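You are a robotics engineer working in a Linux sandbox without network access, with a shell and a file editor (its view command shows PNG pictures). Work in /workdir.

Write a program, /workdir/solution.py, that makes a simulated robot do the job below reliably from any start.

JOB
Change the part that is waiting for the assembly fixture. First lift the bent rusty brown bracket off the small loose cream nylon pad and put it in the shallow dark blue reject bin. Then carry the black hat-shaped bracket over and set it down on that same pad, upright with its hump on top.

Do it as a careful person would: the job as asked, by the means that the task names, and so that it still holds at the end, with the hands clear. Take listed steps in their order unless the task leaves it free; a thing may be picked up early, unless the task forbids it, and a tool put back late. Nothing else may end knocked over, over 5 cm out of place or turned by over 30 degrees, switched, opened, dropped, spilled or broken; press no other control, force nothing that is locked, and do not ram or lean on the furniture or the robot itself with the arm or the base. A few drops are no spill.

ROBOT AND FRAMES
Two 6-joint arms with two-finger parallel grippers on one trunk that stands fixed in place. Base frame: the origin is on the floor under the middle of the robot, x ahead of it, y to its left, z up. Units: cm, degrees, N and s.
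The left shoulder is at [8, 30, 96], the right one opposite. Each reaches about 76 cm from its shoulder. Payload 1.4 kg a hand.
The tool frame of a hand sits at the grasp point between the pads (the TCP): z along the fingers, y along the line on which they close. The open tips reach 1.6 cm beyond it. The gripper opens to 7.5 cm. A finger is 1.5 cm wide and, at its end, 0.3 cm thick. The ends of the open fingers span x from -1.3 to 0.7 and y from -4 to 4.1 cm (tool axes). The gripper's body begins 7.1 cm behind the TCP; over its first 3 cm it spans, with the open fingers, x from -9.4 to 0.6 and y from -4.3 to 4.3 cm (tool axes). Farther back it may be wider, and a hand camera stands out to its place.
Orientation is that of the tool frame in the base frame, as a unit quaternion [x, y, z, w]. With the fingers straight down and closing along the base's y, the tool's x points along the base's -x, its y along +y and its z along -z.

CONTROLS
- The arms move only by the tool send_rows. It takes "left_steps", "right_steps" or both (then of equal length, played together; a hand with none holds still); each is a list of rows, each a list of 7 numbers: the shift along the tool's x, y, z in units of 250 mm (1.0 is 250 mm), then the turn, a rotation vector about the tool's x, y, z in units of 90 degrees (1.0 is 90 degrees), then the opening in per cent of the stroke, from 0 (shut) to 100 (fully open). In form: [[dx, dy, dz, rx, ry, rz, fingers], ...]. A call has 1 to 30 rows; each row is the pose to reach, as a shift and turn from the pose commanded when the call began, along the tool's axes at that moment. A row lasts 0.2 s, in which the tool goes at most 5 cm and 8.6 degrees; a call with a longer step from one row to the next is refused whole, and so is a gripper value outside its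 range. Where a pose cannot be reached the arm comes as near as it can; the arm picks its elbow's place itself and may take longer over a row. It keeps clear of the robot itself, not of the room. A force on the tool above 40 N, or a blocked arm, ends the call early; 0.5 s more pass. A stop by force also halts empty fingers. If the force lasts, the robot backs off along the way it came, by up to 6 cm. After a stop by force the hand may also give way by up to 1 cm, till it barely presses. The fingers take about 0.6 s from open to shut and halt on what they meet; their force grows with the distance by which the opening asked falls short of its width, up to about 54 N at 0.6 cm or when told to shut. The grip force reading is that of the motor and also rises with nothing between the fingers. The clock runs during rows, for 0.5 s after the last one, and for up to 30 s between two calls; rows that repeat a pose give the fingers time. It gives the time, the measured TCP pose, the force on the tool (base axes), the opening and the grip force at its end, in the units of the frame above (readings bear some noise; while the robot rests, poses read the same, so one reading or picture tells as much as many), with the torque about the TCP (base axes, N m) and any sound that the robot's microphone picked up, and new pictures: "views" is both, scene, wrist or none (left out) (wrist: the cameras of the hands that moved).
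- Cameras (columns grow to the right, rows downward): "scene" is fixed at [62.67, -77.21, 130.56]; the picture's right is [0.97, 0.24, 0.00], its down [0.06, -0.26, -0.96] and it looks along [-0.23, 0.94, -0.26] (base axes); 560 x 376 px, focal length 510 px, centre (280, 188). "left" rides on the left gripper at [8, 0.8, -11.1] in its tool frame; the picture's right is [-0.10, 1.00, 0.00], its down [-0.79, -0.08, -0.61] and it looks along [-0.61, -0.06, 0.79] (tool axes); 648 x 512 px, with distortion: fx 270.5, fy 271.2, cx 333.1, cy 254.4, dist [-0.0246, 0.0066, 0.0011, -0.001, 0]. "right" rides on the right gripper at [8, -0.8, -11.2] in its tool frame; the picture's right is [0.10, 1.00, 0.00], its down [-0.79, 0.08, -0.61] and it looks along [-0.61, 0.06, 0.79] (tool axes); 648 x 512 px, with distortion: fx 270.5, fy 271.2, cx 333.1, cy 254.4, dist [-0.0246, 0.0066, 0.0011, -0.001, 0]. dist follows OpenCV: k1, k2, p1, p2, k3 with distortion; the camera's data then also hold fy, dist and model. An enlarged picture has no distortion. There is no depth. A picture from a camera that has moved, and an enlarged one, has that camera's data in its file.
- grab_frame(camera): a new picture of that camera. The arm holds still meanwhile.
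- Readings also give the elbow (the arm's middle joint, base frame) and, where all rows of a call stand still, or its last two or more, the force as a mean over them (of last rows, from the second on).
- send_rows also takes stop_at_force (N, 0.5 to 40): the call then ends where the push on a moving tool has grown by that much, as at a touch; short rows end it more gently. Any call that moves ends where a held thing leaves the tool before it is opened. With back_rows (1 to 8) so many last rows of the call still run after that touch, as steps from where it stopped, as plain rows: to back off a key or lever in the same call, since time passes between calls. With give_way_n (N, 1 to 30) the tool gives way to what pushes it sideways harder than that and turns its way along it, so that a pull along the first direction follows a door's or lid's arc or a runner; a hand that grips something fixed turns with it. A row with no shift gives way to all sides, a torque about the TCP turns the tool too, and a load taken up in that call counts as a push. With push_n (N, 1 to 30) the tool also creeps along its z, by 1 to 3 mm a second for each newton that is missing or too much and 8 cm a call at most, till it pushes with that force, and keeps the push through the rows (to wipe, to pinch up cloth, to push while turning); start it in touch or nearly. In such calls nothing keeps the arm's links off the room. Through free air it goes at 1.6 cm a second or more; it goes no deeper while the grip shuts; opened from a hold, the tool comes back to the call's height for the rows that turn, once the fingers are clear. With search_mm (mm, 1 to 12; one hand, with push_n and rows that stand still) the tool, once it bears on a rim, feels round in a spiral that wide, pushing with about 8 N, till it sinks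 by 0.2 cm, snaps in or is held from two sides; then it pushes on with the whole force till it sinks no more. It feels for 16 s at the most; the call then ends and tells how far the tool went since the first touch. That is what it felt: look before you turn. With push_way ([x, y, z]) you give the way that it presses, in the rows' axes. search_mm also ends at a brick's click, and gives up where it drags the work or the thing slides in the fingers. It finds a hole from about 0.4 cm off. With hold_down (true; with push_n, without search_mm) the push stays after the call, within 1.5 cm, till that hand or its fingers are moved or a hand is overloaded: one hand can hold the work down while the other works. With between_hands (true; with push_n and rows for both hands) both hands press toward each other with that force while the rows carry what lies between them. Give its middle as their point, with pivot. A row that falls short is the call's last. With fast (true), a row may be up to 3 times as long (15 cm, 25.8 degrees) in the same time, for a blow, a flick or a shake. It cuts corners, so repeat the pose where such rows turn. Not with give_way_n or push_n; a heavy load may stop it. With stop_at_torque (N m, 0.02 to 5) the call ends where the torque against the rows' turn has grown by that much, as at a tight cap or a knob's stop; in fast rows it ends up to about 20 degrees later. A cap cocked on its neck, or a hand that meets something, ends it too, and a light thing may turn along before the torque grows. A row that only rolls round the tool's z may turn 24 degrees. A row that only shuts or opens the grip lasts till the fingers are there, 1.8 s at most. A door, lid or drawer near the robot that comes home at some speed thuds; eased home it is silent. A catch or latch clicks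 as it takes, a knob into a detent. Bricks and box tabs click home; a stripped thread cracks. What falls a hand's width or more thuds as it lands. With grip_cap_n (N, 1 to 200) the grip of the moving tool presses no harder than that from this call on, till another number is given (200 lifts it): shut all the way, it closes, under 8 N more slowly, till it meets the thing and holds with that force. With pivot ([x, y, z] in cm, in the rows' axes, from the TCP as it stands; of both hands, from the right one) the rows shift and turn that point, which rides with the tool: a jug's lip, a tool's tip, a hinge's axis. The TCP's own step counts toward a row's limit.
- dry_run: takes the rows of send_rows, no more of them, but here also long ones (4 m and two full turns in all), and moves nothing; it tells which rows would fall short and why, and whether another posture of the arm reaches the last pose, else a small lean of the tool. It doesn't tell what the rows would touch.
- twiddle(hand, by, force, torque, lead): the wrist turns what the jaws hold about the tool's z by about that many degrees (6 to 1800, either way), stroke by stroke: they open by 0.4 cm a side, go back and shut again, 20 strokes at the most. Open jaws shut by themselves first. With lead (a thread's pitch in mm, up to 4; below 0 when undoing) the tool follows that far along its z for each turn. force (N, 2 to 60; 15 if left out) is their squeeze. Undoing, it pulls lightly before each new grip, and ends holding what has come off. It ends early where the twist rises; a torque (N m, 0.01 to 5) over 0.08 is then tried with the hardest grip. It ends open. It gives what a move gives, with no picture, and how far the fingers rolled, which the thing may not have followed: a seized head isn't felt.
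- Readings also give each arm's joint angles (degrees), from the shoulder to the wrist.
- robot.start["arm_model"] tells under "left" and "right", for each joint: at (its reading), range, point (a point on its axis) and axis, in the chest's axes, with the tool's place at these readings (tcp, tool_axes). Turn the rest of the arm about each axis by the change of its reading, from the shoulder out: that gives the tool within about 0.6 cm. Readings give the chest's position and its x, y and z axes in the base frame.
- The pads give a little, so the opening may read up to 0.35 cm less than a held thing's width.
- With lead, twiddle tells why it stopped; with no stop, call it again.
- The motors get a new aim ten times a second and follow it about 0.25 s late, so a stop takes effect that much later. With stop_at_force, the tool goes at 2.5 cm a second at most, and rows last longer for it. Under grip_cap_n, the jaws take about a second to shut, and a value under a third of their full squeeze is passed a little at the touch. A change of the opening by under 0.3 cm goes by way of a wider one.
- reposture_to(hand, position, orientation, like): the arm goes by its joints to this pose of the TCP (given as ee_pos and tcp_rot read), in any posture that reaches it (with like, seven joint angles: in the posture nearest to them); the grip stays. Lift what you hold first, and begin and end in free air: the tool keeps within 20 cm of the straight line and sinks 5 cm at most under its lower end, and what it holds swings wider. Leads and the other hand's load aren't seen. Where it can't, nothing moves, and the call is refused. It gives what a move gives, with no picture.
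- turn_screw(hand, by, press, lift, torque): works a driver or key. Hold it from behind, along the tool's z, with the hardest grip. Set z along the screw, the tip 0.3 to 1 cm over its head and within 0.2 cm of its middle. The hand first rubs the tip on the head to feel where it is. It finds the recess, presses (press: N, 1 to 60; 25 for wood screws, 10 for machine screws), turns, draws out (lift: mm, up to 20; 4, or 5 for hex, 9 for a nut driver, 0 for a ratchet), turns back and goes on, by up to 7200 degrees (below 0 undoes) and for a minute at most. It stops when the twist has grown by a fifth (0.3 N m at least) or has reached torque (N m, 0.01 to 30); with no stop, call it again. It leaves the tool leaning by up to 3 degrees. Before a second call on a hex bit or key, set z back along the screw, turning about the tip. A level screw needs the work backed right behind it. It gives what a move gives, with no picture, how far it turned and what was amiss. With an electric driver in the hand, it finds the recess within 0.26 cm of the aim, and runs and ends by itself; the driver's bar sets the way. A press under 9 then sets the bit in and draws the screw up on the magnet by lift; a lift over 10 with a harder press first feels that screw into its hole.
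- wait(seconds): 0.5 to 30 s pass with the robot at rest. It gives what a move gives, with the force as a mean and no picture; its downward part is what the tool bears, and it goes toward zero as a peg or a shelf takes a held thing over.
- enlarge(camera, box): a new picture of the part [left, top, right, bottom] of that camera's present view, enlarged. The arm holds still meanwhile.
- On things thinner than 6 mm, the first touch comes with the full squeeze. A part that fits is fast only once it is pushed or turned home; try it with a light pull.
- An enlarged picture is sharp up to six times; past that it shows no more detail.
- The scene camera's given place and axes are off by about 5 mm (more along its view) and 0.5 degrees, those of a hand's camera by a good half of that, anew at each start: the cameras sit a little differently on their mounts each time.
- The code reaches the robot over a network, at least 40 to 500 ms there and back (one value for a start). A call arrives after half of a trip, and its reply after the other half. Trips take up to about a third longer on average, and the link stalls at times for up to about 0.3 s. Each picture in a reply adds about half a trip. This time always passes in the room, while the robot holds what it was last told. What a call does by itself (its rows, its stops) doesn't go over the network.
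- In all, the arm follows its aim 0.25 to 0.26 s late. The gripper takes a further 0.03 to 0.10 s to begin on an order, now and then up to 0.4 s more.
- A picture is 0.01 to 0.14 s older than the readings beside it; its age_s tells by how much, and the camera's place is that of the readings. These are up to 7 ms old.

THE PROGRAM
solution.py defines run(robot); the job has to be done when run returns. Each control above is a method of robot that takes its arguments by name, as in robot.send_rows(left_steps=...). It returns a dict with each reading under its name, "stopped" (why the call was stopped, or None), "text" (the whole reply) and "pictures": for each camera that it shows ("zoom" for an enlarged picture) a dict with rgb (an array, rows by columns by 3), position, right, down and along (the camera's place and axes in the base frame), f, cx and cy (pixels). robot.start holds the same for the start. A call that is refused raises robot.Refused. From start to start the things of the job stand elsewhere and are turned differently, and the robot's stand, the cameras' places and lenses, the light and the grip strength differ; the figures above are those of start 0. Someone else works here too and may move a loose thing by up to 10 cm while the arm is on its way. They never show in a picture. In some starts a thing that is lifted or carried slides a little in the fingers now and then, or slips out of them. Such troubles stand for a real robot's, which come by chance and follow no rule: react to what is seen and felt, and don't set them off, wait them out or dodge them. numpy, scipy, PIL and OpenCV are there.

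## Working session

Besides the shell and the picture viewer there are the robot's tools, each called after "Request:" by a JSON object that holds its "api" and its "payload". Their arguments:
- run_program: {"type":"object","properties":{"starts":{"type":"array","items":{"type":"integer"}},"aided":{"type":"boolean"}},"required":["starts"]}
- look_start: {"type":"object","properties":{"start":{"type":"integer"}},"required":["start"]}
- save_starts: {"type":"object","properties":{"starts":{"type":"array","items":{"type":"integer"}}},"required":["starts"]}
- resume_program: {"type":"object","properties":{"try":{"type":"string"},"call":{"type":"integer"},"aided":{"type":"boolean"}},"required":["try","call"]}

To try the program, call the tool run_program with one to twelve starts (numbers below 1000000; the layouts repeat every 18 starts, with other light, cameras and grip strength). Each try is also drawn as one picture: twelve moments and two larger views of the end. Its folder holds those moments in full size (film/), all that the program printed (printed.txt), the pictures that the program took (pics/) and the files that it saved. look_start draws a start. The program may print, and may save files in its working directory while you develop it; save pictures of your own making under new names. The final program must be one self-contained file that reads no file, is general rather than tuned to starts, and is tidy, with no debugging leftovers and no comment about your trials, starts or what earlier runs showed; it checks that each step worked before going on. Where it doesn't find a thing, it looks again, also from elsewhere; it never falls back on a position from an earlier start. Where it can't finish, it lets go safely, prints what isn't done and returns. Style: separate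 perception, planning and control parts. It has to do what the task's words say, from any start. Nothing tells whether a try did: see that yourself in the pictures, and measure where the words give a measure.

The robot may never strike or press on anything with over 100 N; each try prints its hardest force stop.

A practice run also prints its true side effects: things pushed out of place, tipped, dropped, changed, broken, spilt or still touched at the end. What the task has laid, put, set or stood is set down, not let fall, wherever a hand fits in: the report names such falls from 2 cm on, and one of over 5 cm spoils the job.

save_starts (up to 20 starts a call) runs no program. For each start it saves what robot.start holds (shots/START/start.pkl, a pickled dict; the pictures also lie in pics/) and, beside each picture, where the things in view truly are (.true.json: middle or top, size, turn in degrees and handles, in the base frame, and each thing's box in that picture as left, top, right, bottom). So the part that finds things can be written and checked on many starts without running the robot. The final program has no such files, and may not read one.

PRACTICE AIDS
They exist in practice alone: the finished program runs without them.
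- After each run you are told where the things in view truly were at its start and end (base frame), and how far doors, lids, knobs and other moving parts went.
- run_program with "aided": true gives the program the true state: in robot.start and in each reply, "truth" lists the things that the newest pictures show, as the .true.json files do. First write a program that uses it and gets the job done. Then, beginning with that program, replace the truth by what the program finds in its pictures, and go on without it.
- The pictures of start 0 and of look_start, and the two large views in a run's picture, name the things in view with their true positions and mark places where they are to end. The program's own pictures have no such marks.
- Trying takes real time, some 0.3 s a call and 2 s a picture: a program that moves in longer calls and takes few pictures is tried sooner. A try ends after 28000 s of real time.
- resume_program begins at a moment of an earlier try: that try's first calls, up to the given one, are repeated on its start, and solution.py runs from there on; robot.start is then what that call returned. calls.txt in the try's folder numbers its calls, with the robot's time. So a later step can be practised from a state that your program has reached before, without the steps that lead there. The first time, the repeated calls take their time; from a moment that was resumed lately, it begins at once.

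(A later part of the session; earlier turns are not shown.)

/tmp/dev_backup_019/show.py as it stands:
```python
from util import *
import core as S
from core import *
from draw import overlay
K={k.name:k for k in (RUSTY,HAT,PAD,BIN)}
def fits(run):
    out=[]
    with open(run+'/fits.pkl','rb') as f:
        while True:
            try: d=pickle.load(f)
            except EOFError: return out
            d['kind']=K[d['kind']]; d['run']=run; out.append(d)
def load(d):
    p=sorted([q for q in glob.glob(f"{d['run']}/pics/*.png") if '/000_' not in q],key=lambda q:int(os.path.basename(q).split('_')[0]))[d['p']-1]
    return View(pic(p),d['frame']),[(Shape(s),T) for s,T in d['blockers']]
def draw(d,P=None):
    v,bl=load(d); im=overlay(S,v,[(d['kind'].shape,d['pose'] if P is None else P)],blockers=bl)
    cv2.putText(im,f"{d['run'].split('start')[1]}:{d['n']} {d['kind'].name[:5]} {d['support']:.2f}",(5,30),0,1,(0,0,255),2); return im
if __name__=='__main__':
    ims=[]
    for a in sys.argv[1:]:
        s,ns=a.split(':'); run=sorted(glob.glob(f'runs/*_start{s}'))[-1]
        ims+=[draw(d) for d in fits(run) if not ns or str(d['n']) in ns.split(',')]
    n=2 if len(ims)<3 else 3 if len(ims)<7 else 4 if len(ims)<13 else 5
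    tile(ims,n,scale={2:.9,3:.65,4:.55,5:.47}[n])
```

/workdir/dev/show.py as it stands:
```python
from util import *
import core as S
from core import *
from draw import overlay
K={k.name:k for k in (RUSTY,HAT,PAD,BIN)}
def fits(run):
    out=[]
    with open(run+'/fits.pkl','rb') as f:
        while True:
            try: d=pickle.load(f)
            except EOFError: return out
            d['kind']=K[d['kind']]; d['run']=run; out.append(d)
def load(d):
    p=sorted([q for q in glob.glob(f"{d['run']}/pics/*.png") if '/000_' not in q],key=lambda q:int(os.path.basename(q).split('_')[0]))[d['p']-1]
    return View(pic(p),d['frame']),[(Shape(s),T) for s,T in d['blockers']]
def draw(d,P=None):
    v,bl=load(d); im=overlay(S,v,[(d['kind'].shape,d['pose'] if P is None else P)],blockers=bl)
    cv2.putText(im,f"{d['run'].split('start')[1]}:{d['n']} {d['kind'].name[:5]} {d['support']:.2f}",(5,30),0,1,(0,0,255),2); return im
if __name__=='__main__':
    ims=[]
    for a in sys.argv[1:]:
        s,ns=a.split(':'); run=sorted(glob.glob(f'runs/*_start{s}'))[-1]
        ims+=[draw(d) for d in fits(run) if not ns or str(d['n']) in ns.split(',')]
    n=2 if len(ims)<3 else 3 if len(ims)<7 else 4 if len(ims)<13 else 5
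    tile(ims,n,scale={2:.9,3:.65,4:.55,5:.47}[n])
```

Request:
{"api": "run_program", "payload": {"starts": [244,243,248,250,251,253,256,257,222,236,227,259]}}

```text
start 244: the program ran to its end; ended at 445 s after 225 calls; force stops 0; side effects: none; picture: runs/022_start244/film.png
truly, at the start (base frame, cm): bent rusty bracket middle [53.0, 9.4, 91.9], turned -90.0 degrees; blue reject bin middle [45.8, 34.4, 95.0], turned -7.0 degrees; black hat bracket middle [41.1, -3.8, 91.1], turned -79.0 degrees; spare nylon rest pad middle [53.0, 9.2, 90.7], turned -90.0 degrees
truly, at the end (base frame, cm): blue reject bin middle [45.8, 34.4, 95.0], turned -7.0 degrees; black hat bracket middle [53.3, 9.2, 92.5], turned 35.0 degrees; spare nylon rest pad middle [53.0, 9.1, 90.7], turned -90.0 degrees
truly, parts that move: front left clamp arm turns from 0 (shut) to 115 (open) degrees: 115 at the start, 115 to 115 on the way, 115 at the end; fixture clamp switch turns from 0 (shut) to 90 (open) degrees: 0 at the start, 0 to 0 on the way, 0 at the end
Looking again: the rusty bracket has slipped.
Looking again: the rusty bracket has slipped.
Looking again: the rusty bracket has slipped.
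Looking again: the rusty bracket has slipped.
Looking again: the hat bracket has slipped.
Done: the rusty bracket is in the reject bin and the hat bracket stands on the pad.

start 243: the program ran to its end; ended at 287 s after 155 calls; force stops 0; side effects: none; picture: runs/022_start243/film.png
truly, at the start (base frame, cm): bent rusty bracket middle [63.0, -4.4, 91.9], turned -90.0 degrees; blue reject bin middle [50.3, 35.3, 95.0], turned -179.0 degrees; black hat bracket middle [64.7, -27.5, 91.1], turned 0.0 degrees; spare nylon rest pad middle [63.0, -4.6, 90.7], turned -90.0 degrees; fixture clamp switch middle [73.3, -39.0, 98.8], turned to 0.0 degrees (shut 0.0, open 90.0)
truly, at the end (base frame, cm): bent rusty bracket middle [54.1, 24.7, 91.5], turned -71.0 degrees; blue reject bin middle [53.8, 29.1, 95.0], turned -179.0 degrees; black hat bracket middle [63.0, -4.8, 92.5], turned 32.0 degrees; spare nylon rest pad middle [62.9, -4.7, 90.7], turned -90.0 degrees
truly, parts that move: fixture clamp switch turns from 0 (shut) to 90 (open) degrees: 0 at the start, 0 to 0 on the way, 0 at the end; front right clamp arm turns from 0 (shut) to 115 (open) degrees: 115 at the start, 115 to 115 on the way, 115 at the end; gun test button slides from 0 (shut) to 4 (open) mm: -0 at the start, -0 to -0 on the way, -0 at the end; reset button slides from 0 (shut) to 4 (open) mm: -0 at the start, -0 to -0 on the way, -0 at the end; emergency stop button slides from 0 (shut) to 8 (open) mm: 0 at the start, 0 to 0 on the way, 0 at the end; far clamp switch turns from 0 (shut) to 90 (open) degrees: 90 at the start, 90 to 90 on the way, 90 at the end; main switch turns from 0 (shut) to 90 (open) degrees: 90 at the start, 90 to 90 on the way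, 90 at the end
Looking again: the fingers did not get round the rusty bracket.
Looking again: the left hand did not get through (it fell short).
Done: the rusty bracket is in the reject bin and the hat bracket stands on the pad.

start 248: the program ran to its end; ended at 278 s after 146 calls; force stops 0; side effects: none; picture: runs/022_start248/film.png
truly, at the start (base frame, cm): bent rusty bracket middle [53.0, 5.0, 91.9], turned -90.0 degrees; blue reject bin middle [46.8, 42.8, 95.0], turned -169.0 degrees; black hat bracket middle [42.7, -10.8, 91.1], turned 177.0 degrees; spare nylon rest pad middle [53.0, 4.8, 90.7], turned -90.0 degrees
truly, at the end (base frame, cm): bent rusty bracket middle [45.7, 43.8, 91.5], turned -97.0 degrees; blue reject bin middle [46.8, 42.8, 95.0], turned -169.0 degrees; black hat bracket middle [53.4, 5.2, 92.5], turned -151.0 degrees; spare nylon rest pad middle [53.0, 4.9, 90.7], turned -90.0 degrees
truly, parts that move: fixture clamp switch turns from 0 (shut) to 90 (open) degrees: 0 at the start, 0 to 0 on the way, 0 at the end; front left clamp arm turns from 0 (shut) to 115 (open) degrees: 115 at the start, 115 to 115 on the way, 115 at the end
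Looking again: the rusty bracket has slipped.
Looking again: the rusty bracket has slipped.
Done: the rusty bracket is in the reject bin and the hat bracket stands on the pad.

start 250: the program ran to its end; ended at 177 s after 101 calls; force stops 0; side effects: none; picture: runs/022_start250/film.png
truly, at the start (base frame, cm): bent rusty bracket middle [53.0, -7.2, 91.9], turned -90.0 degrees; blue reject bin middle [43.4, 24.4, 95.0], turned 8.0 degrees; black hat bracket middle [36.3, -19.8, 91.1], turned -14.0 degrees; spare nylon rest pad middle [53.0, -7.4, 90.7], turned -90.0 degrees
truly, at the end (base frame, cm): bent rusty bracket middle [45.5, 20.0, 91.5], turned -65.0 degrees; blue reject bin middle [43.4, 24.4, 95.0], turned 8.0 degrees; black hat bracket middle [53.0, -7.4, 92.5], turned -26.0 degrees; spare nylon rest pad middle [52.8, -7.7, 90.7], turned -88.0 degrees; fixture clamp switch middle [63.3, -49.0, 98.8], turned to 0.0 degrees (shut 0.0, open 90.0)
truly, parts that move: fixture clamp switch turns from 0 (shut) to 90 (open) degrees: 0 at the start, 0 to 0 on the way, 0 at the end; main switch turns from 0 (shut) to 90 (open) degrees: 90 at the start, 90 to 90 on the way, 90 at the end
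Done: the rusty bracket is in the reject bin and the hat bracket stands on the pad.

start 251: the program ran to its end; ended at 200 s after 118 calls; force stops 0; side effects: none; picture: runs/022_start251/film.png
truly, at the start (base frame, cm): bent rusty bracket middle [68.0, -16.6, 91.9], turned -90.0 degrees; blue reject bin middle [57.8, 16.2, 95.0], turned 178.0 degrees; black hat bracket middle [59.8, -30.9, 91.1], turned 113.0 degrees; spare nylon rest pad middle [68.0, -16.8, 90.7], turned -90.0 degrees
truly, at the end (base frame, cm): bent rusty bracket middle [58.8, 11.8, 91.5], turned -74.0 degrees; blue reject bin middle [57.8, 16.2, 95.0], turned 178.0 degrees; black hat bracket middle [68.0, -16.8, 92.5], turned -157.0 degrees; spare nylon rest pad middle [68.0, -16.9, 90.7], turned -90.0 degrees
truly, parts that move: fixture clamp switch turns from 0 (shut) to 90 (open) degrees: 0 at the start, 0 to 0 on the way, 0 at the end; main switch turns from 0 (shut) to 90 (open) degrees: 90 at the start, 90 to 90 on the way, 90 at the end; gun test button slides from 0 (shut) to 4 (open) mm: -0 at the start, -0 to -0 on the way, -0 at the end; far clamp switch turns from 0 (shut) to 90 (open) degrees: 90 at the start, 90 to 90 on the way, 90 at the end; front right clamp arm turns from 0 (shut) to 115 (open) degrees: 115 at the start, 115 to 115 on the way, 115 at the end
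Done: the rusty bracket is in the reject bin and the hat bracket stands on the pad.

start 253: the program ran to its end; ended at 235 s after 123 calls; force stops 0; side effects: none; picture: runs/022_start253/film.png
truly, at the start (base frame, cm): bent rusty bracket middle [58.0, 13.1, 91.9], turned -90.0 degrees; blue reject bin middle [48.9, 42.3, 95.0], turned -18.0 degrees; black hat bracket middle [58.1, 2.2, 91.1], turned -10.0 degrees; spare nylon rest pad middle [58.0, 12.9, 90.7], turned -90.0 degrees
truly, at the end (base frame, cm): bent rusty bracket middle [49.7, 43.9, 91.5], turned -126.0 degrees; blue reject bin middle [48.9, 42.3, 95.0], turned -18.0 degrees; black hat bracket middle [58.1, 13.2, 92.5], turned -29.0 degrees; spare nylon rest pad middle [57.9, 13.1, 90.7], turned -90.0 degrees
truly, parts that move: front left clamp arm turns from 0 (shut) to 115 (open) degrees: 115 at the start, 115 to 115 on the way, 115 at the end
Looking again: the rusty bracket has slipped.
Looking again: the rusty bracket is not where it was.
Done: the rusty bracket is in the reject bin and the hat bracket stands on the pad.

start 256: the program ran to its end; ended at 313 s after 167 calls; force stops 0; side effects: none; picture: runs/022_start256/film.png
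truly, at the start (base frame, cm): bent rusty bracket middle [58.0, -5.0, 91.9], turned -90.0 degrees; blue reject bin middle [49.2, 24.0, 95.0], turned 167.0 degrees; black hat bracket middle [51.0, -32.8, 91.1], turned -68.0 degrees; spare nylon rest pad middle [58.0, -5.2, 90.7], turned -90.0 degrees
truly, at the end (base frame, cm): bent rusty bracket middle [49.8, 19.3, 91.5], turned -85.0 degrees; blue reject bin middle [49.2, 24.0, 95.0], turned 167.0 degrees; black hat bracket middle [58.7, -5.2, 92.5], turned 37.0 degrees; spare nylon rest pad middle [57.9, -5.3, 90.7], turned -90.0 degrees
truly, parts that move: fixture clamp switch turns from 0 (shut) to 90 (open) degrees: 0 at the start, 0 to 0 on the way, 0 at the end; main switch turns from 0 (shut) to 90 (open) degrees: 90 at the start, 90 to 90 on the way, 90 at the end; front left clamp arm turns from 0 (shut) to 115 (open) degrees: 115 at the start, 115 to 115 on the way, 115 at the end
Looking again: the rusty bracket is not where it was.
Done: the rusty bracket is in the reject bin and the hat bracket stands on the pad.

start 257: the program ran to its end; ended at 234 s after 111 calls; force stops 0; side effects: none; picture: runs/022_start257/film.png
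truly, at the start (base frame, cm): bent rusty bracket middle [53.0, -7.3, 91.9], turned -90.0 degrees; blue reject bin middle [47.5, 17.0, 95.0], turned 7.0 degrees; black hat bracket middle [41.9, -16.5, 91.1], turned -96.0 degrees; spare nylon rest pad middle [53.0, -7.5, 90.7], turned -90.0 degrees
truly, at the end (base frame, cm): bent rusty bracket middle [49.3, 22.9, 91.5], turned 89.0 degrees; blue reject bin middle [47.5, 17.0, 95.0], turned 7.0 degrees; black hat bracket middle [52.9, -7.6, 92.5], turned -149.0 degrees; spare nylon rest pad middle [52.7, -7.8, 90.7], turned -90.0 degrees
truly, parts that move: far clamp switch turns from 0 (shut) to 90 (open) degrees: 90 at the start, 90 to 90 on the way, 90 at the end; reset button slides from 0 (shut) to 4 (open) mm: -0 at the start, -0 to -0 on the way, -0 at the end; fixture clamp switch turns from 0 (shut) to 90 (open) degrees: 0 at the start, 0 to 0 on the way, 0 at the end; main switch turns from 0 (shut) to 90 (open) degrees: 90 at the start, 90 to 90 on the way, 90 at the end; front left clamp arm turns from 0 (shut) to 115 (open) degrees: 115 at the start, 115 to 115 on the way, 115 at the end
Done: the rusty bracket is in the reject bin and the hat bracket stands on the pad.

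start 222: the program ran to its end; ended at 556 s after 324 calls; force stops 0; side effects: none; picture: runs/022_start222/film.png
truly, at the start (base frame, cm): bent rusty bracket middle [53.0, -6.1, 91.9], turned -90.0 degrees; blue reject bin middle [43.3, 26.5, 95.0], turned -13.0 degrees; black hat bracket middle [41.7, -25.2, 91.1], turned -55.0 degrees; spare nylon rest pad middle [53.0, -6.3, 90.7], turned -90.0 degrees; reset button middle [63.3, -64.0, 98.3], slid to -0.0 (shut 0.0, open 0.4)
truly, at the end (base frame, cm): bent rusty bracket middle [53.0, -7.3, 91.9], turned -92.0 degrees; blue reject bin middle [43.3, 26.5, 95.0], turned -13.0 degrees; black hat bracket middle [48.8, -17.3, 91.1], turned 32.0 degrees; spare nylon rest pad middle [53.0, -7.5, 90.7], turned -92.0 degrees; gun test button middle [63.3, -54.0, 98.3], slid to -0.0 (shut 0.0, open 0.4)
truly, parts that move: reset button slides from 0 (shut) to 4 (open) mm: -0 at the start, -0 to -0 on the way, -0 at the end; fixture clamp switch turns from 0 (shut) to 90 (open) degrees: 0 at the start, 0 to 0 on the way, 0 at the end; gun test button slides from 0 (shut) to 4 (open) mm: -0 at the start, -0 to -0 on the way, -0 at the end; main switch turns from 0 (shut) to 90 (open) degrees: 90 at the start, 90 to 90 on the way, 90 at the end; far clamp switch turns from 0 (shut) to 90 (open) degrees: 90 at the start, 90 to 90 on the way, 90 at the end; front right clamp arm turns from 0 (shut) to 115 (open) degrees: 115 at the start, 115 to 115 on the way, 115 at the end; emergency stop button slides from 0 (shut) to 8 (open) mm: 0 at the start, 0 to 0 on the way, 0 at the end
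Looking again: the rusty bracket has slipped.
Looking again: the rusty bracket has slipped.
Looking again: the rusty bracket has slipped.
Looking again: the rusty bracket has slipped.
The rusty bracket fell into its place and could not be taken up to be set down.
Looking again: the pad is not where it was.
Looking again: the pad is not where it was.
Not done: the hat bracket is not on the pad (no camera finds the pad).

start 236: the program ran to its end; ended at 211 s after 120 calls; force stops 0; side effects: none; picture: runs/022_start236/film.png
truly, at the start (base frame, cm): bent rusty bracket middle [63.0, -13.3, 91.9], turned -90.0 degrees; blue reject bin middle [52.7, 15.2, 95.0], turned -11.0 degrees; black hat bracket middle [50.6, -19.0, 91.1], turned 58.0 degrees; spare nylon rest pad middle [63.0, -13.5, 90.7], turned -90.0 degrees
truly, at the end (base frame, cm): bent rusty bracket middle [51.8, 7.8, 91.5], turned -114.0 degrees; blue reject bin middle [52.7, 15.2, 95.0], turned -11.0 degrees; black hat bracket middle [63.1, -13.3, 92.5], turned 36.0 degrees; spare nylon rest pad middle [62.9, -13.6, 90.7], turned -90.0 degrees
truly, parts that move: front left clamp arm turns from 0 (shut) to 115 (open) degrees: 115 at the start, 115 to 115 on the way, 115 at the end; fixture clamp switch turns from 0 (shut) to 90 (open) degrees: 0 at the start, 0 to 0 on the way, 0 at the end
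Looking again: the hat bracket is not where it was.
Done: the rusty bracket is in the reject bin and the hat bracket stands on the pad.

start 227: the program ran to its end; ended at 649 s after 289 calls; force stops 0; side effects: none; picture: runs/022_start227/film.png
truly, at the start (base frame, cm): bent rusty bracket middle [58.0, 0.3, 91.9], turned -90.0 degrees; blue reject bin middle [46.7, 33.6, 95.0], turned 3.0 degrees; black hat bracket middle [48.3, -14.0, 91.1], turned -62.0 degrees; spare nylon rest pad middle [58.0, 0.1, 90.7], turned -90.0 degrees
truly, at the end (base frame, cm): bent rusty bracket middle [51.1, 0.2, 91.1], turned -59.0 degrees; blue reject bin middle [46.7, 33.6, 95.0], turned 3.0 degrees; black hat bracket middle [48.3, -14.0, 91.1], turned -62.0 degrees; spare nylon rest pad middle [58.0, 0.2, 90.7], turned -91.0 degrees
Looking again: the rusty bracket has slipped.
Looking again: the rusty bracket has slipped.
Looking again: the rusty bracket has slipped.
Looking again: the rusty bracket has slipped.
Looking again: the rusty bracket has slipped.
Looking again: the rusty bracket has slipped.
Looking again: the rusty bracket has slipped.
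Looking again: the rusty bracket has slipped.
Looking again: the rusty bracket has slipped.
Looking again: the rusty bracket has slipped.
Looking again: the rusty bracket has slipped.
Looking again: the rusty bracket has slipped.
Looking again: the rusty bracket has slipped.
Looking again: the rusty bracket has slipped.
Not done: the rusty bracket is not in the reject bin and the hat bracket is not on the pad (the hands cannot get the rusty bracket to its place).

start 259: the program ran to its end; ended at 208 s after 116 calls; force stops 0; side effects: none; picture: runs/022_start259/film.png
truly, at the start (base frame, cm): bent rusty bracket middle [58.0, -9.5, 91.9], turned -90.0 degrees; blue reject bin middle [51.8, 15.2, 95.0], turned -132.0 degrees; black hat bracket middle [50.6, -31.3, 91.1], turned -157.0 degrees; spare nylon rest pad middle [58.0, -9.7, 90.7], turned -90.0 degrees
truly, at the end (base frame, cm): bent rusty bracket middle [52.2, 13.9, 91.5], turned -24.0 degrees; blue reject bin middle [51.8, 15.2, 95.0], turned -132.0 degrees; black hat bracket middle [58.7, -9.4, 92.5], turned -134.0 degrees; spare nylon rest pad middle [57.9, -10.0, 90.7], turned -90.0 degrees
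truly, parts that move: front left clamp arm turns from 0 (shut) to 115 (open) degrees: 115 at the start, 115 to 115 on the way, 115 at the end; fixture clamp switch turns from 0 (shut) to 90 (open) degrees: 0 at the start, 0 to 0 on the way, 0 at the end; gun test button slides from 0 (shut) to 4 (open) mm: -0 at the start, -0 to -0 on the way, -0 at the end; main switch turns from 0 (shut) to 90 (open) degrees: 90 at the start, 90 to 90 on the way, 90 at the end; far clamp switch turns from 0 (shut) to 90 (open) degrees: 90 at the start, 90 to 90 on the way, 90 at the end; reset button slides from 0 (shut) to 4 (open) mm: -0 at the start, -0 to -0 on the way, -0 at the end; front right clamp arm turns from 0 (shut) to 115 (open) degrees: 115 at the start, 115 to 115 on the way, 115 at the end
Not done: the hat bracket is not on the pad (the hands cannot get the hat bracket to its place).
```

```bash
cd /workdir && grep -E "SLIDE|SETBACK|GRASP|TOUCH|identify rusty|mv . [0-9]+ .*(stopped|gap 0.0 )" runs/022_start222/log.txt | sed -e 's/ F \[.*\]//' | cut -c1-125 | head -50
```

```text
[8 7s]    identify rusty bracket [53.1 -4.8 92.1] y-90 t10 s0.62 v0.88 
[9 7s]    identify rusty bracket [45.  23.2 91.1] y47 t25 s0.60 v0.42 
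[10 7s]    identify rusty bracket [36.1 16.5 90.2] y173 t5 s0.22 v0.83 
[11 7s]    identify rusty bracket [34.2 32.8 92.4] y-22 t15 s0.44 v0.62 
[14 18s]    identify rusty bracket [53.  -5.2 92.2] y-94 t8 s0.74 v0.99 
[15 18s]    identify rusty bracket [69.2 42.2 90.3] y-121 t2 s0.55 v1.00 
[25 34s] GRASP rusty bracket right [52.4 -5.  93.1] h-4 r-8 l32 op6.2 c0.0 sp2.3 rm3.7
[28 48s] GRASP rusty bracket right [52.4 -5.  93.1] h-4 r-8 l32 op6.2 c0.0 sp3.1 rm3.7
[36 61s] SETBACK the rusty bracket has slipped
[36 61s]     mv r 7 [52.5 -5.  96.8] h-4 r-7 l34 err [-0.1 -0.1 -1.4] 1 gap 0.0 stopped in row 6 (right hand): the held thing
[37 63s]     mv r 5 [52.4 -5.1 95.4] h-4 r-6 l34 err [-0.  0. -0.] 0 gap 0.0 
[44 73s]    identify rusty bracket [52.9 -5.3 91.5] y-94 t8 s0.73 v1.01 
[44 73s] GRASP rusty bracket right [52.4 -5.  93.1] h-4 r-8 l31 op6.2 c0.0 sp2.1 rm3.6
[47 89s] GRASP rusty bracket right [52.4 -5.  93.1] h-4 r-8 l31 op6.2 c0.0 sp3.1 rm3.6
[60 108s] SETBACK the rusty bracket has slipped
[60 108s]     mv r 7 [52.5 -4.9 96.4] h-3 r-7 l33 err [-0.3 -0.3 -0.9] 1 gap 0.0 stopped in row 6 (right hand): the held thin
[61 109s]     mv r 5 [52.2 -5.3 95.5] h-2 r-8 l32 err [-0.  -0.  -0.1] 0 gap 0.0 
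[69 122s]    identify rusty bracket [52.1 -5.2 91.6] y-92 t9 s0.66 v1.00 
[70 122s]    identify rusty bracket [34.1 41.  87. ] y30 t16 s0.80 v0.25 
[73 134s]    identify rusty bracket [53.  -5.6 92. ] y-91 t10 s0.66 v0.89 
[74 134s]    identify rusty bracket [44.7 23.2 90.8] y46 t24 s0.57 v0.41 
[75 134s]    identify rusty bracket [31.9 17.5 93.2] y-158 t152 s0.33 v0.58 
[76 134s]    identify rusty bracket [33.7 33.8 91.8] y-23 t15 s0.45 v0.61 
[79 151s]    identify rusty bracket [52.  -4.9 91.6] y-92 t9 s0.64 v1.00 
[80 151s]    identify rusty bracket [38.4 35.5 87.9] y80 t173 s0.73 v0.51 
[84 166s]    identify rusty bracket [51.4 -7.7 91.7] y-93 t11 s0.67 v0.79 
[85 166s]    identify rusty bracket [39.2 35.2 94.5] y75 t11 s0.41 v1.00 
[86 166s]    identify rusty bracket [38.3  7.4 91.2] y0 t0 s0.00 v0.00 
[87 166s]    identify rusty bracket [50.4 13.5 94.6] y-156 t94 s0.24 v0.51 
[91 184s]    identify rusty bracket [52.7 -5.1 91.8] y-93 t9 s0.79 v1.00 
[91 184s] GRASP rusty bracket right [52.2 -4.8 93.2] h-3 r-9 l31 op6.2 c0.0 sp2.2 rm3.8
[94 202s] GRASP rusty bracket right [52.2 -4.8 93.2] h-3 r-9 l31 op6.2 c0.0 sp3.5 rm3.8
[103 217s] SETBACK the rusty bracket has slipped
[103 217s]     mv r 7 [52.2 -4.8 96.5] h-2 r-7 l32 err [-0.1 -0.  -0.5] 0 gap 0.0 stopped in row 6 (right hand): the held thi
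[104 218s]     mv r 5 [52.1 -4.8 96. ] h-2 r-7 l33 err [-0.  0. -0.] 0 gap 0.0 
[112 230s]    identify rusty bracket [52.5 -4.5 91.7] y-92 t9 s0.73 v1.01 
[112 230s] GRASP rusty bracket right [52.  -4.3 93.2] h-2 r-9 l31 op6.2 c0.0 sp2.5 rm4.1
[115 244s] GRASP rusty bracket right [52.  -4.3 93.2] h-2 r-9 l31 op6.2 c0.0 sp3.1 rm4.1
[125 260s] SETBACK the rusty bracket has slipped
[125 260s]     mv r 7 [52.1 -4.1 96.9] h-3 r-8 l32 err [-0.1  0.1 -1.5] 0 gap 0.0 stopped in row 5 (right hand): the held thi
[126 261s]     mv r 5 [52.  -4.  95.4] h-3 r-8 l33 err [ 0.  0. -0.] 0 gap 0.0 
[133 273s]    identify rusty bracket [51.8 -4.8 91.6] y-93 t9 s0.65 v1.00 
[136 282s]    identify rusty bracket [52.7 -6.5 91.7] y-92 t10 s0.71 v1.13 
[137 282s]    identify rusty bracket [44.7 23.1 91. ] y46 t24 s0.57 v0.41 
[138 282s]    identify rusty bracket [32.7 18.3 93.8] y-169 t161 s0.26 v0.68 
[139 282s]    identify rusty bracket [36.7 37.1 93.8] y-16 t13 s0.41 v0.69 
[142 301s]    identify rusty bracket [51.7 -4.5 91.6] y-92 t9 s0.66 v1.00 
[143 301s]    identify rusty bracket [39.4 39.3 91.8] y-28 t68 s0.70 v0.87 
[143 301s] GRASP hat bracket right [ 41.8 -24.4  91.9] h-59 r0 l36 op6.4 c0.0 sp4.3 rm3.8
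[147 318s] GRASP hat bracket right [ 41.8 -24.4  91.9] h-59 r0 l36 op6.4 c0.0 sp4.4 rm3.8
```

```bash
cd /workdir && grep -E "SLIDE|SETBACK|TOUCH|identify rusty.*s0.[6-9]|mv . [0-9]+ " runs/022_start227/log.txt | grep -B1 -A1 -E "SETB|TOUCH" | grep -v -E "SETB|^--" | sed -e 's/ F \[.*\]//' | cut -c1-118; echo; tail -22 runs/022_start259/log.txt | cut -c1-130
```

```text
[21 44s]     mv l 7 [57.3  1.3 96.5] h-0 r-11 l41 err [-0.5  0.2 -1.2] 2 gap 4.88 
[23 47s]     mv l 8 [46.3 -1.3 95.9] h15 r0 l40 err [ 4.3  0.4 -1. ] 7 gap 0.0 stopped in row 7 (left hand): the held 
[43 100s]     mv r 5 [53.  -0.6 92.5] h23 r1 l29 err [-0.1 -0.1 -0.1] 0 gap 4.88 
[44 102s]     mv r 7 [52.9 -0.7 95.8] h23 r1 l29 err [ 0.  0. -1.] 1 gap 0.0 stopped in row 6 (right hand): the held t
[63 149s]     mv r 5 [52.9 -0.9 92.6] h22 r0 l29 err [ 0.  0. -0.] 0 gap 4.84 
[64 151s]     mv r 7 [52.9 -0.9 95.9] h22 r1 l29 err [ 0.2  0.1 -0.9] 1 gap 0.0 stopped in row 5 (right hand): the hel
[85 196s]     mv r 5 [52.9 -0.8 92.5] h23 r1 l30 err [ 0.1 -0.  -0.1] 0 gap 4.92 
[86 198s]     mv r 7 [53.  -0.8 95.8] h23 r1 l30 err [-0.2 -0.1  0.3] 0 gap 0.0 stopped in row 7 (right hand): the hel
[105 241s]     mv r 5 [52.4 -1.1 92.7] h27 r-0 l29 err [ 0.1  0.  -0. ] 0 gap 4.78 
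[106 243s]     mv r 7 [52.5 -1.1 96.1] h27 r-0 l30 err [ 0.1 -0.  -1. ] 1 gap 0.0 stopped in row 6 (right hand): the h
[124 284s]     mv r 5 [52.5 -1.1 92.5] h28 r0 l28 err [ 0.1 -0.  -0.1] 0 gap 4.92 
[125 286s]     mv r 7 [52.6 -1.1 95.8] h28 r1 l28 err [-0.  -0.  -0.7] 1 gap 0.0 stopped in row 6 (right hand): the he
[144 328s]     mv r 5 [52.1 -0.2 92.5] h28 r1 l29 err [ 0.1  0.  -0.1] 0 gap 4.9 
[145 330s]     mv r 7 [52.2 -0.2 95.9] h28 r0 l29 err [-0.1  0.  -0.7] 0 gap 0.0 stopped in row 6 (right hand): the he
[165 374s]     mv r 5 [51.7  0.3 92.6] h27 r0 l28 err [ 0.  -0.  -0.1] 0 gap 4.88 
[166 376s]     mv r 7 [51.7  0.3 95.9] h27 r0 l28 err [ 0.1  0.1 -0.3] 1 gap 0.0 stopped in row 6 (right hand): the he
[184 416s]     mv r 5 [51.6  0.3 92.6] h28 r0 l29 err [ 0.1  0.  -0. ] 0 gap 4.84 
[185 418s]     mv r 7 [51.7  0.3 95.9] h28 r0 l29 err [ 0.   0.2 -0.6] 1 gap 0.0 stopped in row 6 (right hand): the he
[206 465s]     mv r 5 [51.6  0.9 92.5] h27 r0 l28 err [ 0.1  0.  -0.1] 0 gap 4.88 
[207 467s]     mv r 7 [51.7  0.9 95.9] h28 r0 l28 err [-0.1 -0.1 -0.6] 1 gap 0.0 stopped in row 6 (right hand): the he
[226 508s]     mv r 5 [51.3  0.7 92.6] h28 r0 l29 err [ 0.1 -0.  -0. ] 0 gap 4.84 
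[227 509s]     mv r 7 [51.4  0.7 95.9] h28 r0 l29 err [ 0.   0.1 -0.5] 1 gap 0.0 stopped in row 6 (right hand): the he
[245 549s]     mv r 5 [51.5  1.6 92.7] h32 r0 l29 err [ 0.1  0.  -0.2] 0 gap 4.82 
[246 551s]     mv r 7 [51.6  1.6 95.9] h32 r0 l30 err [ 0.   0.1 -0.3] 1 gap 0.0 stopped in row 6 (right hand): the he
[265 592s]     mv r 5 [51.1  2.2 92.7] h33 r-1 l29 err [ 0.1  0.  -0.1] 0 gap 4.78 
[266 594s]     mv r 7 [51.3  2.2 96.1] h33 r-0 l30 err [-0.1  0.  -1.2] 1 gap 0.0 stopped in row 6 (right hand): the h
[284 635s]     mv r 5 [51.1  2.3 92.7] h34 r0 l29 err [ 0.1  0.  -0.2] 0 gap 4.86 
[285 637s]     mv r 7 [51.2  2.3 95.9] h34 r0 l29 err [-0.   0.  -0.8] 1 gap 0.0 stopped in row 6 (right hand): the he

[102 178s]     mv r 3 [58.5 -9.2 92.2] h44 r0 l40 err [0.2 0.1 0.6] 1 gap 4.36 F [7. 2. 3.] 
[103 179s]     mv r 3 [58.7 -9.1 93.4] h45 r-0 l41 err [ 0.   0.  -0.5] 0 gap 4.36 F [-0.  1. -2.] 
[103 179s] TOUCH True above -0.57 leeway 0.9 load [59.1 -8.7 91.9] y45 t0
[104 180s]     mv r 3 [58.8 -9.1 92.8] h45 r-0 l41 err [0. 0. 0.] 0 gap 5.94 F [-3.  0. -2.] 
[105 183s]     mv r 10 [58.8 -9.1 98.3] h44 r-0 l41 err [0.  0.  0.1] 0 gap 5.94 F [-1.  0. -1.] 
[106 183s]    fingers 5.94 [-0.1  -0.14  0.01]
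[106 183s]    track hat bracket [59.  -8.8 91.8] y45 t3 s0.97 v1.00 d[-0.1 -0.1 -0.7] [-2.  2.  0.]
[107 186s]     mv r 10 [ 58.8  -9.1 104. ] h44 r-2 l46 err [ 0.  -0.   0.4] 0 gap 5.94 F [ 1. -0. -1.] 
[108 186s]    track reject bin [47.9 16.2 94.1] y52 t2 s0.51 v1.00 d[ 0.5 -0.4 -0.9] [-2.  0. -2.]
[108 186s]    identify reject bin [45.3 16.1 93.5] y54 t3 s0.53 v1.00 
[109 189s]     mv r 3 [ 58.9  -9.1 104.4] h44 r-2 l46 err [-0.  -0.  -0.1] 0 gap 6.44 F [-0.  1. -1.] 
[110 191s]     mv r 9 [ 51.6 -11.8 105. ] h22 r-0 l30 err [ 0.1 -0.1 -0.1] 0 gap 6.44 F [-9. -4. -6.] 
[112 191s]    fingers 6.44 None
[112 191s]    identify hat bracket [68.9 95.7 90.3] y40 t86 s0.79 v0.75 
[113 191s]    fingers 6.44 [ 0.13 -0.05 -0.32]
[113 191s]    identify hat bracket [ 72.4 -21.2  91. ] y170 t174 s0.58 v1.00 
[114 191s]    fingers 6.44 None
[114 191s]    identify hat bracket [70.2 71.9 93.3] y73 t2 s0.70 v1.00 
[115 191s]    fingers 6.44 [ 0.03 -0.09 -0.16]
[115 191s]    identify hat bracket [58.6 -9.2 91.6] y46 t3 s0.93 v1.00 
[116 208s]     mv r 20 [ 24.5 -30.  105. ] h0 r0 l12 err [0.2 0.1 0.3] 1 gap 6.44 F [2. 1. 1.] 
[116 208s] END
```

```bash
cd /workdir && sed -n 40,46p runs/022_start227/calls.txt | cut -c1-160; grep -E "^\[(3[6-9]|4[0-4]) " runs/022_start227/log.txt | cut -c1-150; python3 dev/show.py 227:42,62,84; cat dev/p2_fit.py dev/p3_search.py
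```

```text
40 93.7 s enlarge
41 97.3 s send_rows
42 97.7 s enlarge
43 100.1 s send_rows
44 102.2 s send_rows
45 104.0 s send_rows
46 105.7 s send_rows
[36 89s]     mv r 6 [53.  -0.7 95.5] h24 r1 l28 err [-0.1 -0.  -0.9] 1 gap 6.2 F [7. 4. 1.] 
[37 90s]     mv r 3 [53.  -0.7 95.3] h24 r1 l27 err [0.1 0.1 1.2] 2 gap 6.2 F [-4. -3. -1.] 
[38 92s]     mv r 3 [53.  -0.6 95.8] h24 r1 l28 err [-0.1 -0.  -1.2] 1 gap 6.2 F [13.  9.  3.] 
[39 93s]     mv r 3 [53.  -0.7 95.2] h24 r1 l27 err [0.1 0.  0.8] 1 gap 6.2 F [-4. -4. -3.] 
[40 93s]    fingers 6.2 [-0.03  0.1  -0.25]
[40 93s]    track rusty bracket [53.4 -0.5 91.1] y-67 t0 s0.78 v1.00 d[-0.1 -0.  -0. ] [-0.  0. -0.]
[40 93s]    align r same drift [ 0.  -0.2 -1.1] twist [-1.  5. -1.]
[41 97s]     mv r 11 [53.  -0.7 92.6] h24 r1 l28 err [ 0.2  0.1 -0.1] 0 gap 6.2 F [7. 5. 5.] 
[42 97s]    track rusty bracket [53.5 -0.5 91.2] y-66 t1 s0.83 v0.86 d[ 0.1 -0.1  0. ] [-1.  1.  1.]
[42 97s]    align r same drift [-0.1 -0.1 -1.2] twist [-1.  4.  0.]
[43 100s]     mv r 5 [53.  -0.6 92.5] h23 r1 l29 err [-0.1 -0.1 -0.1] 0 gap 4.88 F [-5. -5. -0.] 
[44 102s] SETBACK the rusty bracket has slipped
[44 102s]     mv r 7 [52.9 -0.7 95.8] h23 r1 l29 err [ 0.  0. -1.] 1 gap 0.0 F [4. 2. 1.] stopped in row 6 (right hand): the held thing left the tool;


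# ======================================================================================
# Perception
# ======================================================================================

Sighting = namedtuple("Sighting", "pose support seen detail", defaults=(0.0, 0.0, 0.0))
CERTAIN, CLEAR, PLAUSIBLE = 0.8, 0.68, 0.5


def shown(found, support=PLAUSIBLE, seen=0.3):
    return found.support > support and found.seen > seen


def near(found, poses):
    return any(level_distance(found.pose, other) < 4 for other in poses)


class View:
    """An undistorted picture together with its camera."""

    def __init__(self, picture, frame=None, blur=0.9):
        self.focal = np.array([picture["f"], picture.get("fy", picture["f"])], float)
        self.centre = np.array([picture["cx"], picture["cy"]], float) - 0.5
        rgb = np.ascontiguousarray(picture["rgb"], np.float32)
        if "dist" in picture:
            lens = np.diag([*self.focal, 1.0])
            lens[:2, 2] = self.centre
            rgb = cv2.undistort(rgb, lens, np.asarray(picture["dist"], float))
        self.rgb = cv2.GaussianBlur(rgb, (0, 0), blur)
        self.size = np.array(rgb.shape[1::-1])
        self.frame = camera_frame(picture) if frame is None else frame

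    @property
    def eye(self):
        return self.frame[:3, 3]

    def project(self, points):
        local = (np.asarray(points) - self.eye) @ self.frame[:3, :3]
        return local[..., :2] / np.maximum(local[..., 2:], 0.5) * self.focal + self.centre

    def ray(self, pixel):
        """Direction through a pixel, scaled to a depth of one."""
        return self.frame[:3, :3] @ np.append((np.asarray(pixel) - self.centre) / self.focal, 1)

    def depth(self, point):
        return max((point - self.eye) @ self.frame[:3, 2], 0.5)

    def scale(self, point):
        """Pixels per cm at a point."""
        return self.focal[0] / self.depth(point)

    def shows(self, pixels, border=2):
        return ((pixels >= border) & (pixels < self.size - 1 - border)).all(-1)

    def colours(self, pixels):
        return cv2.remap(self.rgb, pixels.astype(np.float32), None, cv2.INTER_LINEAR,
                         borderMode=cv2.BORDER_REPLICATE)

    def facing(self, point, scale, half):
        """A small square view from the same eye straight at a point, with `scale` pixels per cm there."""
        sight = point - self.eye
        frame, focal = swung(self.frame, self.frame[:3, 2], sight, self.eye), scale * np.linalg.norm(sight)
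        rays = np.dstack(np.meshgrid(np.arange(-half, half + 1), np.arange(-half, half + 1), focal))
        soft = copy(self)
        soft.rgb = cv2.GaussianBlur(self.rgb, (0, 0), np.clip(0.4 * self.focal[0] / focal - 0.4, 0.1, 5))
        rgb = soft.colours(self.project(apply(frame, rays)))
        return View({"rgb": rgb, "f": focal, "cx": half + 0.5, "cy": half + 0.5}, frame, 0.7)


def camera_frame(picture):
    axes = np.column_stack([picture["right"], picture["down"], picture["along"]])
    return pose(Rotation.from_matrix(axes).as_matrix(), picture["position"])


def visible_edges(view, shape, frame, blockers=(), border=2):
    """The edge points that a view shows: places, pixels, picture normals and which lie on the outline.

    On the outline the normal points into the body.
    """
    eye = apply(inverse(frame), [view.eye])[0]
    keep = ~shape.blocks(eye, shape.points)
    points = apply(frame, shape.points)
    keep &= view.shows(view.project(points), border)
    for other, place in blockers:
        local = apply(inverse(place), np.vstack([view.eye, points]))
        keep &= ~other.blocks(local[0], local[1:])
    local, tangents, points = shape.points[keep], shape.tangents[keep], points[keep]
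    aside = unit(np.cross(tangents, local - eye))
    ahead, behind = (shape.face.blocks(eye, eye + 4 * (local + step * aside - eye)) for step in (0.06, -0.005))
    back, fore = (shape.face.blocks(eye, eye + 4 * (local + step * aside - eye)) for step in (-0.06, 0.005))
    aside[back & ~fore] *= -1
    pixels = view.project(points)
    along = unit(view.project(points + 0.05 * tangents @ frame[:3, :3].T) - pixels)
    inward = view.project(points + 0.05 * aside @ frame[:3, :3].T) - pixels
    normals = unit(inward - along * (inward * along).sum(1, keepdims=True))
    outline = (ahead & ~behind) | (back & ~fore)
    shown = outline | shape.sharp[keep]
    return points[shown], pixels[shown], normals[shown], outline[shown]


def edge_candidates(view, pixels, normals, outline, reach, cue):
    """Along each normal: where the picture has edges (pixels from the point) and how marked they are (0 to 1)."""
    steps = np.arange(-reach - 2, reach + 3.0)
    lines = pixels[:, None] + normals[:, None] * steps[:, None]
    along = (normals[:, ::-1] * (1, -1))[:, None]
    colour = np.mean([view.colours(lines + k * along) for k in (-3, -1.5, 0, 1.5, 3)], axis=0)
    change = (colour[:, 2:] - colour[:, :-2]) / 2
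    size = np.linalg.norm(change, axis=-1)
    before, here, after = size[:, :-2], size[:, 1:-1], size[:, 2:]
    peak = (here > before) & (here >= after)
    places = steps[2:-2] + peak * (after - before) / np.maximum(2 * (2 * here - before - after), 1e-6)
    relative = (change / (colour[:, 1:-1] + 25))[:, 1:-1]
    contrast = relative.mean(-1) ** 2 + 16 * relative.var(-1)
    strength = peak * contrast / (contrast + 0.03 ** 2)
    likeness = cue(colour[outline])
    strength[outline] *= np.clip(0.3 + 2.5 * (likeness[:, 4:] - likeness[:, :-4]), 0.15, 1)
    return places, strength


def fit_edges(view, shape, guess, spread, cue, blockers=(), slack=0.25):
    """Refine a pose until the model's edges lie on the picture's.

    `spread` is how far each of the six coordinates may stray from the guess and `slack` how far (cm)
    an edge may be from where the guess puts it. The sighting tells which share of the outline
    is in view (seen), which share of that has an edge under it (support), and the same of all edges (detail).
    """
    frame, stiffness = guess, np.diag(1 / np.square(np.asarray(spread, float)))
    scale = view.scale(guess[:3, 3])
    finest = max(0.8, 0.025 * scale)
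    for blur in np.geomspace(max(slack * scale, 2.0), finest, 7):
        points, pixels, normals, outline = visible_edges(view, shape, frame, blockers)
        if outline.sum() < 8:
            return Sighting(guess)
        places, strength = edge_candidates(view, pixels, normals, outline, int(3 * blur + 2), cue)
        slopes = np.stack([((view.project(points + 0.01 * axis) - pixels) * normals).sum(1) / 0.01
                           for axis in np.eye(3)], axis=1)
        slopes = np.hstack([slopes, np.radians(np.cross(points - frame[:3, 3], slopes))])
        strayed, step = offset(guess, frame), np.zeros(6)
        shares = np.where(outline, 1.0, 0.5 if shape.plain else 0.5 * finest / blur)
        for _ in range(6):
            weights = strength * np.exp(-0.5 * ((places - (slopes @ step)[:, None]) / blur) ** 2)
            total = weights.sum(1)
            targets = (weights * places).sum(1) / np.maximum(total, 1e-9)
            trust = total / (total + 0.3) * shares / blur ** 2
            step = np.linalg.solve((slopes.T * trust) @ slopes + stiffness,
                                   (slopes.T * trust) @ targets - stiffness @ strayed)
        frame = displaced(frame, step)
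    matched = (strength * (np.abs(places - (slopes @ step)[:, None]) < 1.8 * finest)).max(1)
    whole = visible_edges(view, shape, frame, border=-np.inf)[3].sum()
    return Sighting(frame, matched[outline].mean(), outline.sum() / max(whole, 1), matched.mean())


def rustiness(rgb):
    return 10 * (rgb[..., 0] - rgb[..., 1]) / (rgb[..., 0] + rgb[..., 1] + 20)


def blueness(rgb):
    return 8 * (rgb[..., 2] - rgb[..., 0]) / (rgb[..., 2] + rgb[..., 0] + 20)


def darkness(rgb):
    return -2.5 * np.log(rgb.max(-1) + 10)


def creaminess(rgb):
    return 2.5 * np.log(rgb[..., 1] + 10) + 12 * (rgb[..., 1] - rgb[..., 2]) / (rgb[..., 1] + rgb[..., 2] + 20)


# A kind of thing: its cue is the measure of colour that sets it off from the table, its rests are the
# ways it can lie, it looks the same again after a turn by its period, and its proof is the support
# that a sighting needs to tell it from the things round it.
Kind = namedtuple("Kind", "name shape cue rests period proof", defaults=((0,), 180, CLEAR))
BRACKET_RESTS = (0, 180, 90, -90)
RUSTY = Kind("rusty bracket", bracket_shape(1.1, [-3.6]), rustiness, BRACKET_RESTS, 360)
HAT = Kind("hat bracket", bracket_shape(0.0, [-3.6, 3.6]), darkness, BRACKET_RESTS, proof=CERTAIN)
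PAD = Kind("pad", pad_shape(), creaminess, proof=CERTAIN)
BIN = Kind("reject bin", bin_shape(), blueness, proof=PLAUSIBLE)
BIN_WALLS = Shape(bin_walls(BIN_LIP, BIN_HEIGHT / 2))
PALM = Shape([box((-12, 1.2), (-7, 7), (-5, -20))])


def lowest(kind, frame):
    return apply(frame, kind.shape.corners)[..., 2].min(-1)


def resting(kind, frame, height=TABLE_Z):
    """The pose raised or lowered until the thing touches a level surface."""
    return raised(frame, height - lowest(kind, frame))


def levelled(kind, frame, within):
    """The pose set exactly on the nearest of the thing's rests, if that is no more than `within` away."""
    up = max((frame[:3, :3] @ turn("x", rest)[2, :3] for rest in kind.rests), key=lambda axis: axis[2])
    return swung(frame, up, UP, frame[:3, 3]) if up[2] > np.cos(np.radians(within)) else frame


def likely_spots(view, kind, area, count, blockers=()):
    """The points of an area of the table where a patch of the thing's colour and size stands out most."""
    radius, height = kind.shape.radius, -lowest(kind, np.eye(4))
    grid = area + (0, 0, height + 0.4)
    grid = grid[view.shows(view.project(grid), 4)]
    for other, place in blockers:
        local = apply(inverse(place), np.vstack([view.eye, grid]))
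        grid = grid[~other.blocks(local[0], local[1:])]
    if not len(grid):
        return []
    circle = np.array([(np.cos(a), np.sin(a), 0) for a in np.radians(range(0, 360, 20))])
    rise = (unit((grid - view.eye) * (1, 1, 0)) @ circle.T)[..., None] * (0, 0, height)
    inner = kind.cue(view.colours(view.project(grid[:, None] + 0.25 * radius * circle)))
    outer = kind.cue(view.colours(view.project(grid[:, None] + 1.2 * radius * circle + rise)))
    score = np.clip(inner - np.percentile(outer, 65, axis=1)[:, None], -0.5, 2).mean(1)
    spots = []
    while len(spots) < count and score.max() > 0.25:
        spots.append(grid[score.argmax()])
        score[np.linalg.norm(grid - spots[-1], axis=1) < 1.1 * radius] = 0
    return spots


def match_outlines(view, kind, guesses, reach, blockers=()):
    """Swing each guess up to `reach` (cm) about the eye, and nearer or farther, to where its outline matches best.

    Gives (score, pose) for each, the best first. A match counts for less if only some sides have an edge.
    """
    middle, scale = guesses[0][:3, 3], 30 / kind.shape.radius
    slide = int(reach * scale) + 1
    patch = view.facing(middle, scale, slide + 50)
    down, across = np.gradient(kind.cue(patch.rgb))
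    strength, direction = np.tanh(np.hypot(across, down) / 0.12), np.arctan2(down, across)
    responses = np.array([strength * np.maximum(np.cos(direction - k * np.pi / 8), 0) ** 6 for k in range(16)])
    windows = np.lib.stride_tricks.sliding_window_view(responses, (2 * slide + 1,) * 2, axis=(1, 2))
    stretches = np.exp(np.arange(-2, 3) * min(0.4 * reach / patch.depth(middle), 0.07))

    def scores(pixels, ways):
        cells = np.clip(np.rint(pixels).astype(int) - slide, 0, windows.shape[1] - 1)
        quarters = [part.mean(0) for part in np.array_split(windows[ways, cells[:, 1], cells[:, 0]], 4)]
        return np.mean(quarters, axis=0) - 0.7 * np.std(quarters, axis=0)

    matches = []
    for guess in guesses:
        points, pixels, normals, outline = visible_edges(patch, kind.shape, guess, blockers)
        ways = np.rint(np.arctan2(normals[:, 1], normals[:, 0]) * 8 / np.pi).astype(int) % 16
        used = sorted(np.flatnonzero(outline & view.shows(view.project(points))), key=ways.__getitem__)
        if len(used) < 8:
            continue
        table = np.array([scores(patch.centre + (pixels[used] - patch.centre) / stretch, ways[used])
                          for stretch in stretches])
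        size, row, column = np.unravel_index(table.argmax(), table.shape)
        farther = shift(*(middle - view.eye) * (stretches[size] - 1)) @ guess
        toward = patch.ray(patch.centre + (column - slide, row - slide))
        matches.append((table.max(), swung(farther, middle - view.eye, toward, view.eye)))
    return sorted(matches, key=lambda match: -match[0])


def best_of(sightings):
    return max(sightings, key=lambda sighting: sighting.support + sighting.detail + min(sighting.seen, 0.5))


def best_fit(view, kind, guesses, reach, spread, blockers=(), tries=3):
    """The best supported sighting that any of the guesses leads to."""
    starts = [start for _, start in match_outlines(view, kind, guesses, reach, blockers)[:tries]]
    return best_of(fit_edges(view, kind.shape, start, spread, kind.cue, blockers, 0.045 * kind.shape.radius)
                   for start in [guesses[0], *starts])


def lying_at(kind, spot, step, rests):
    """Poses of a thing at a spot of the table: on each of the given rests, turned in steps."""
    attitudes = [turn("x", rest) for rest in rests]
    if kind is RUSTY and 0 in rests:
        attitudes.append(turn("y", -10))
    return [resting(kind, shift(*spot) @ turn("z", yaw) @ attitude)
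            for attitude in attitudes for yaw in range(0, kind.period, step)]


def ranked_spots(view, kind, area, rests, blockers=()):
    """Likely spots in a wide picture, ordered by how well the thing's outline matches there."""
    ranked = []
    for spot in likely_spots(view, kind, area, 20, blockers):
        matches = match_outlines(view, kind, lying_at(kind, spot, 20, rests), 0.7 * kind.shape.radius)
        if matches:
            score, frame = matches[0]
            sight = frame[:3, 3] - view.eye
            ranked.append((score, view.eye + sight * (resting(kind, frame)[2, 3] - view.eye[2]) / sight[2]))
    spots = []
    for _, spot in sorted(ranked, key=lambda item: -item[0]):
        if all(np.linalg.norm(spot - other) > 0.5 * kind.shape.radius for other in spots):
            spots.append(spot)
    return spots


def identify(view, kind, spot, rests, blockers=()):
    """Find how a thing lies near a spot, on one of the given rests."""
    sway = 10 if len(kind.rests) > 1 else 1
    spread, sightings = (1, 1, 1, sway, sway, 10), []
    for rest in rests:
        found = best_fit(view, kind, lying_at(kind, spot, 10, [rest]), 0.6 * kind.shape.radius, spread, blockers, 6)
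        sightings += [found, track(view, kind, found.pose, 0.5, blockers, sway)]
    return best_of(sightings)


def track(view, kind, guess, reach, blockers=(), sway=5):
    """Find a thing that lies about as guessed, up to `reach` away."""
    lean = min(np.degrees(0.7 * reach / view.depth(guess[:3, 3])), 10)
    turns = [(0, 0, 0), (0, 0, -6), (0, 0, 6), (lean, 0, 0), (-lean, 0, 0), (0, lean, 0), (0, -lean, 0)]
    guesses = [displaced(guess, np.array((0, 0, 0, *angles))) for angles in turns]
    return best_fit(view, kind, guesses, reach, (1, 1, 1, sway, sway, 6), blockers)


def finger_offset(view, gap):
    """Where a view in the tool frame shows the fingers, against where they should be; None if unclear."""
    fingers = Kind("fingers", finger_shape(gap), darkness)
    matches = match_outlines(view, fingers, [np.eye(4)], 0.6)
    starts = [shift(*start[:3, 3] + view.frame[:3, 2] * far) for _, start in matches for far in (0, -0.3, 0.3)]
    found = best_of(fit_edges(view, fingers.shape, start, (0.3, 0.3, 0.3, 0.05, 0.05, 0.05), darkness, slack=0.4)
                    for start in [np.eye(4), *starts])
    return found.pose if found.support > 0.5 else None
```

View /workdir/dev/t.png

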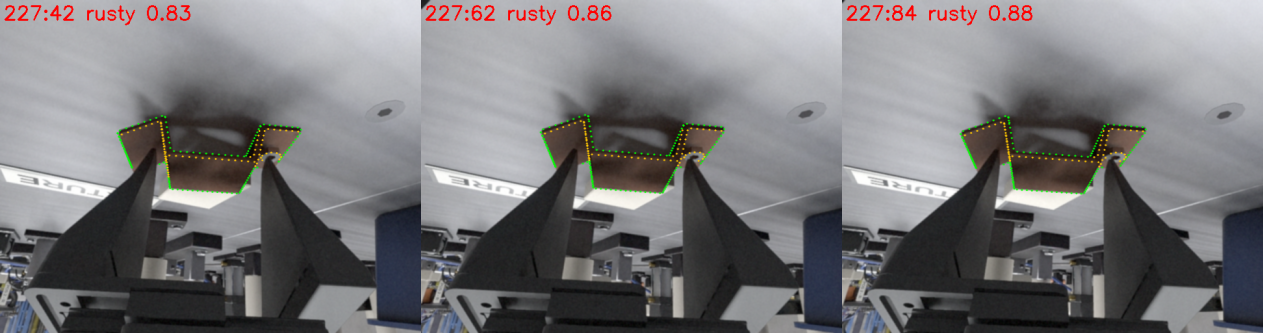

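```bash
cd /workdir && cat > dev/exp_grip.py <<'E'
import numpy as np
from scipy.spatial.transform import Rotation
CAP=__CAP__; SIDE='__SIDE__'
def run(robot):
    r=robot.start
    def go(d,n,g,**o):
        nonlocal r
        R=Rotation.from_quat(r[SIDE+'_tcp_rot']).as_matrix()
        rows=[[*(R.T@np.array(d)*(k+1)/n/25),0,0,0,g] for k in range(n)]
        r=robot.send_rows(**{SIDE+'_steps':rows},**o)
        print(round(r['t'],1),np.round(r[SIDE+'_ee_pos'],1),'gap',r[SIDE+'_finger_gap'],'F',r[SIDE+'_grasp_force'],(r['stopped'] or '')[:40])
    go((0,0,0),5,0,**({'grip_cap_n':CAP} if CAP else {}))
    go((0,0,0),5,0)
    robot.enlarge(camera=SIDE,box=[190,140,470,360])
    go((0,0,1.2),4,0)
    robot.enlarge(camera=SIDE,box=[190,140,470,360])
    go((0,0,1.2),4,0)
    go((0,0,1.2),4,0)
    robot.enlarge(camera=SIDE,box=[190,140,470,360])
    if r[SIDE+'_finger_gap']>3:
        go((0,0,0),20,0); go((-4,0,0),5,0); go((4,0,0),5,0)
        robot.enlarge(camera=SIDE,box=[190,140,470,360])
E
sed -e 's/__CAP__/0/; s/__SIDE__/right/' dev/exp_grip.py > solution.py
```

```text
(no output)
```

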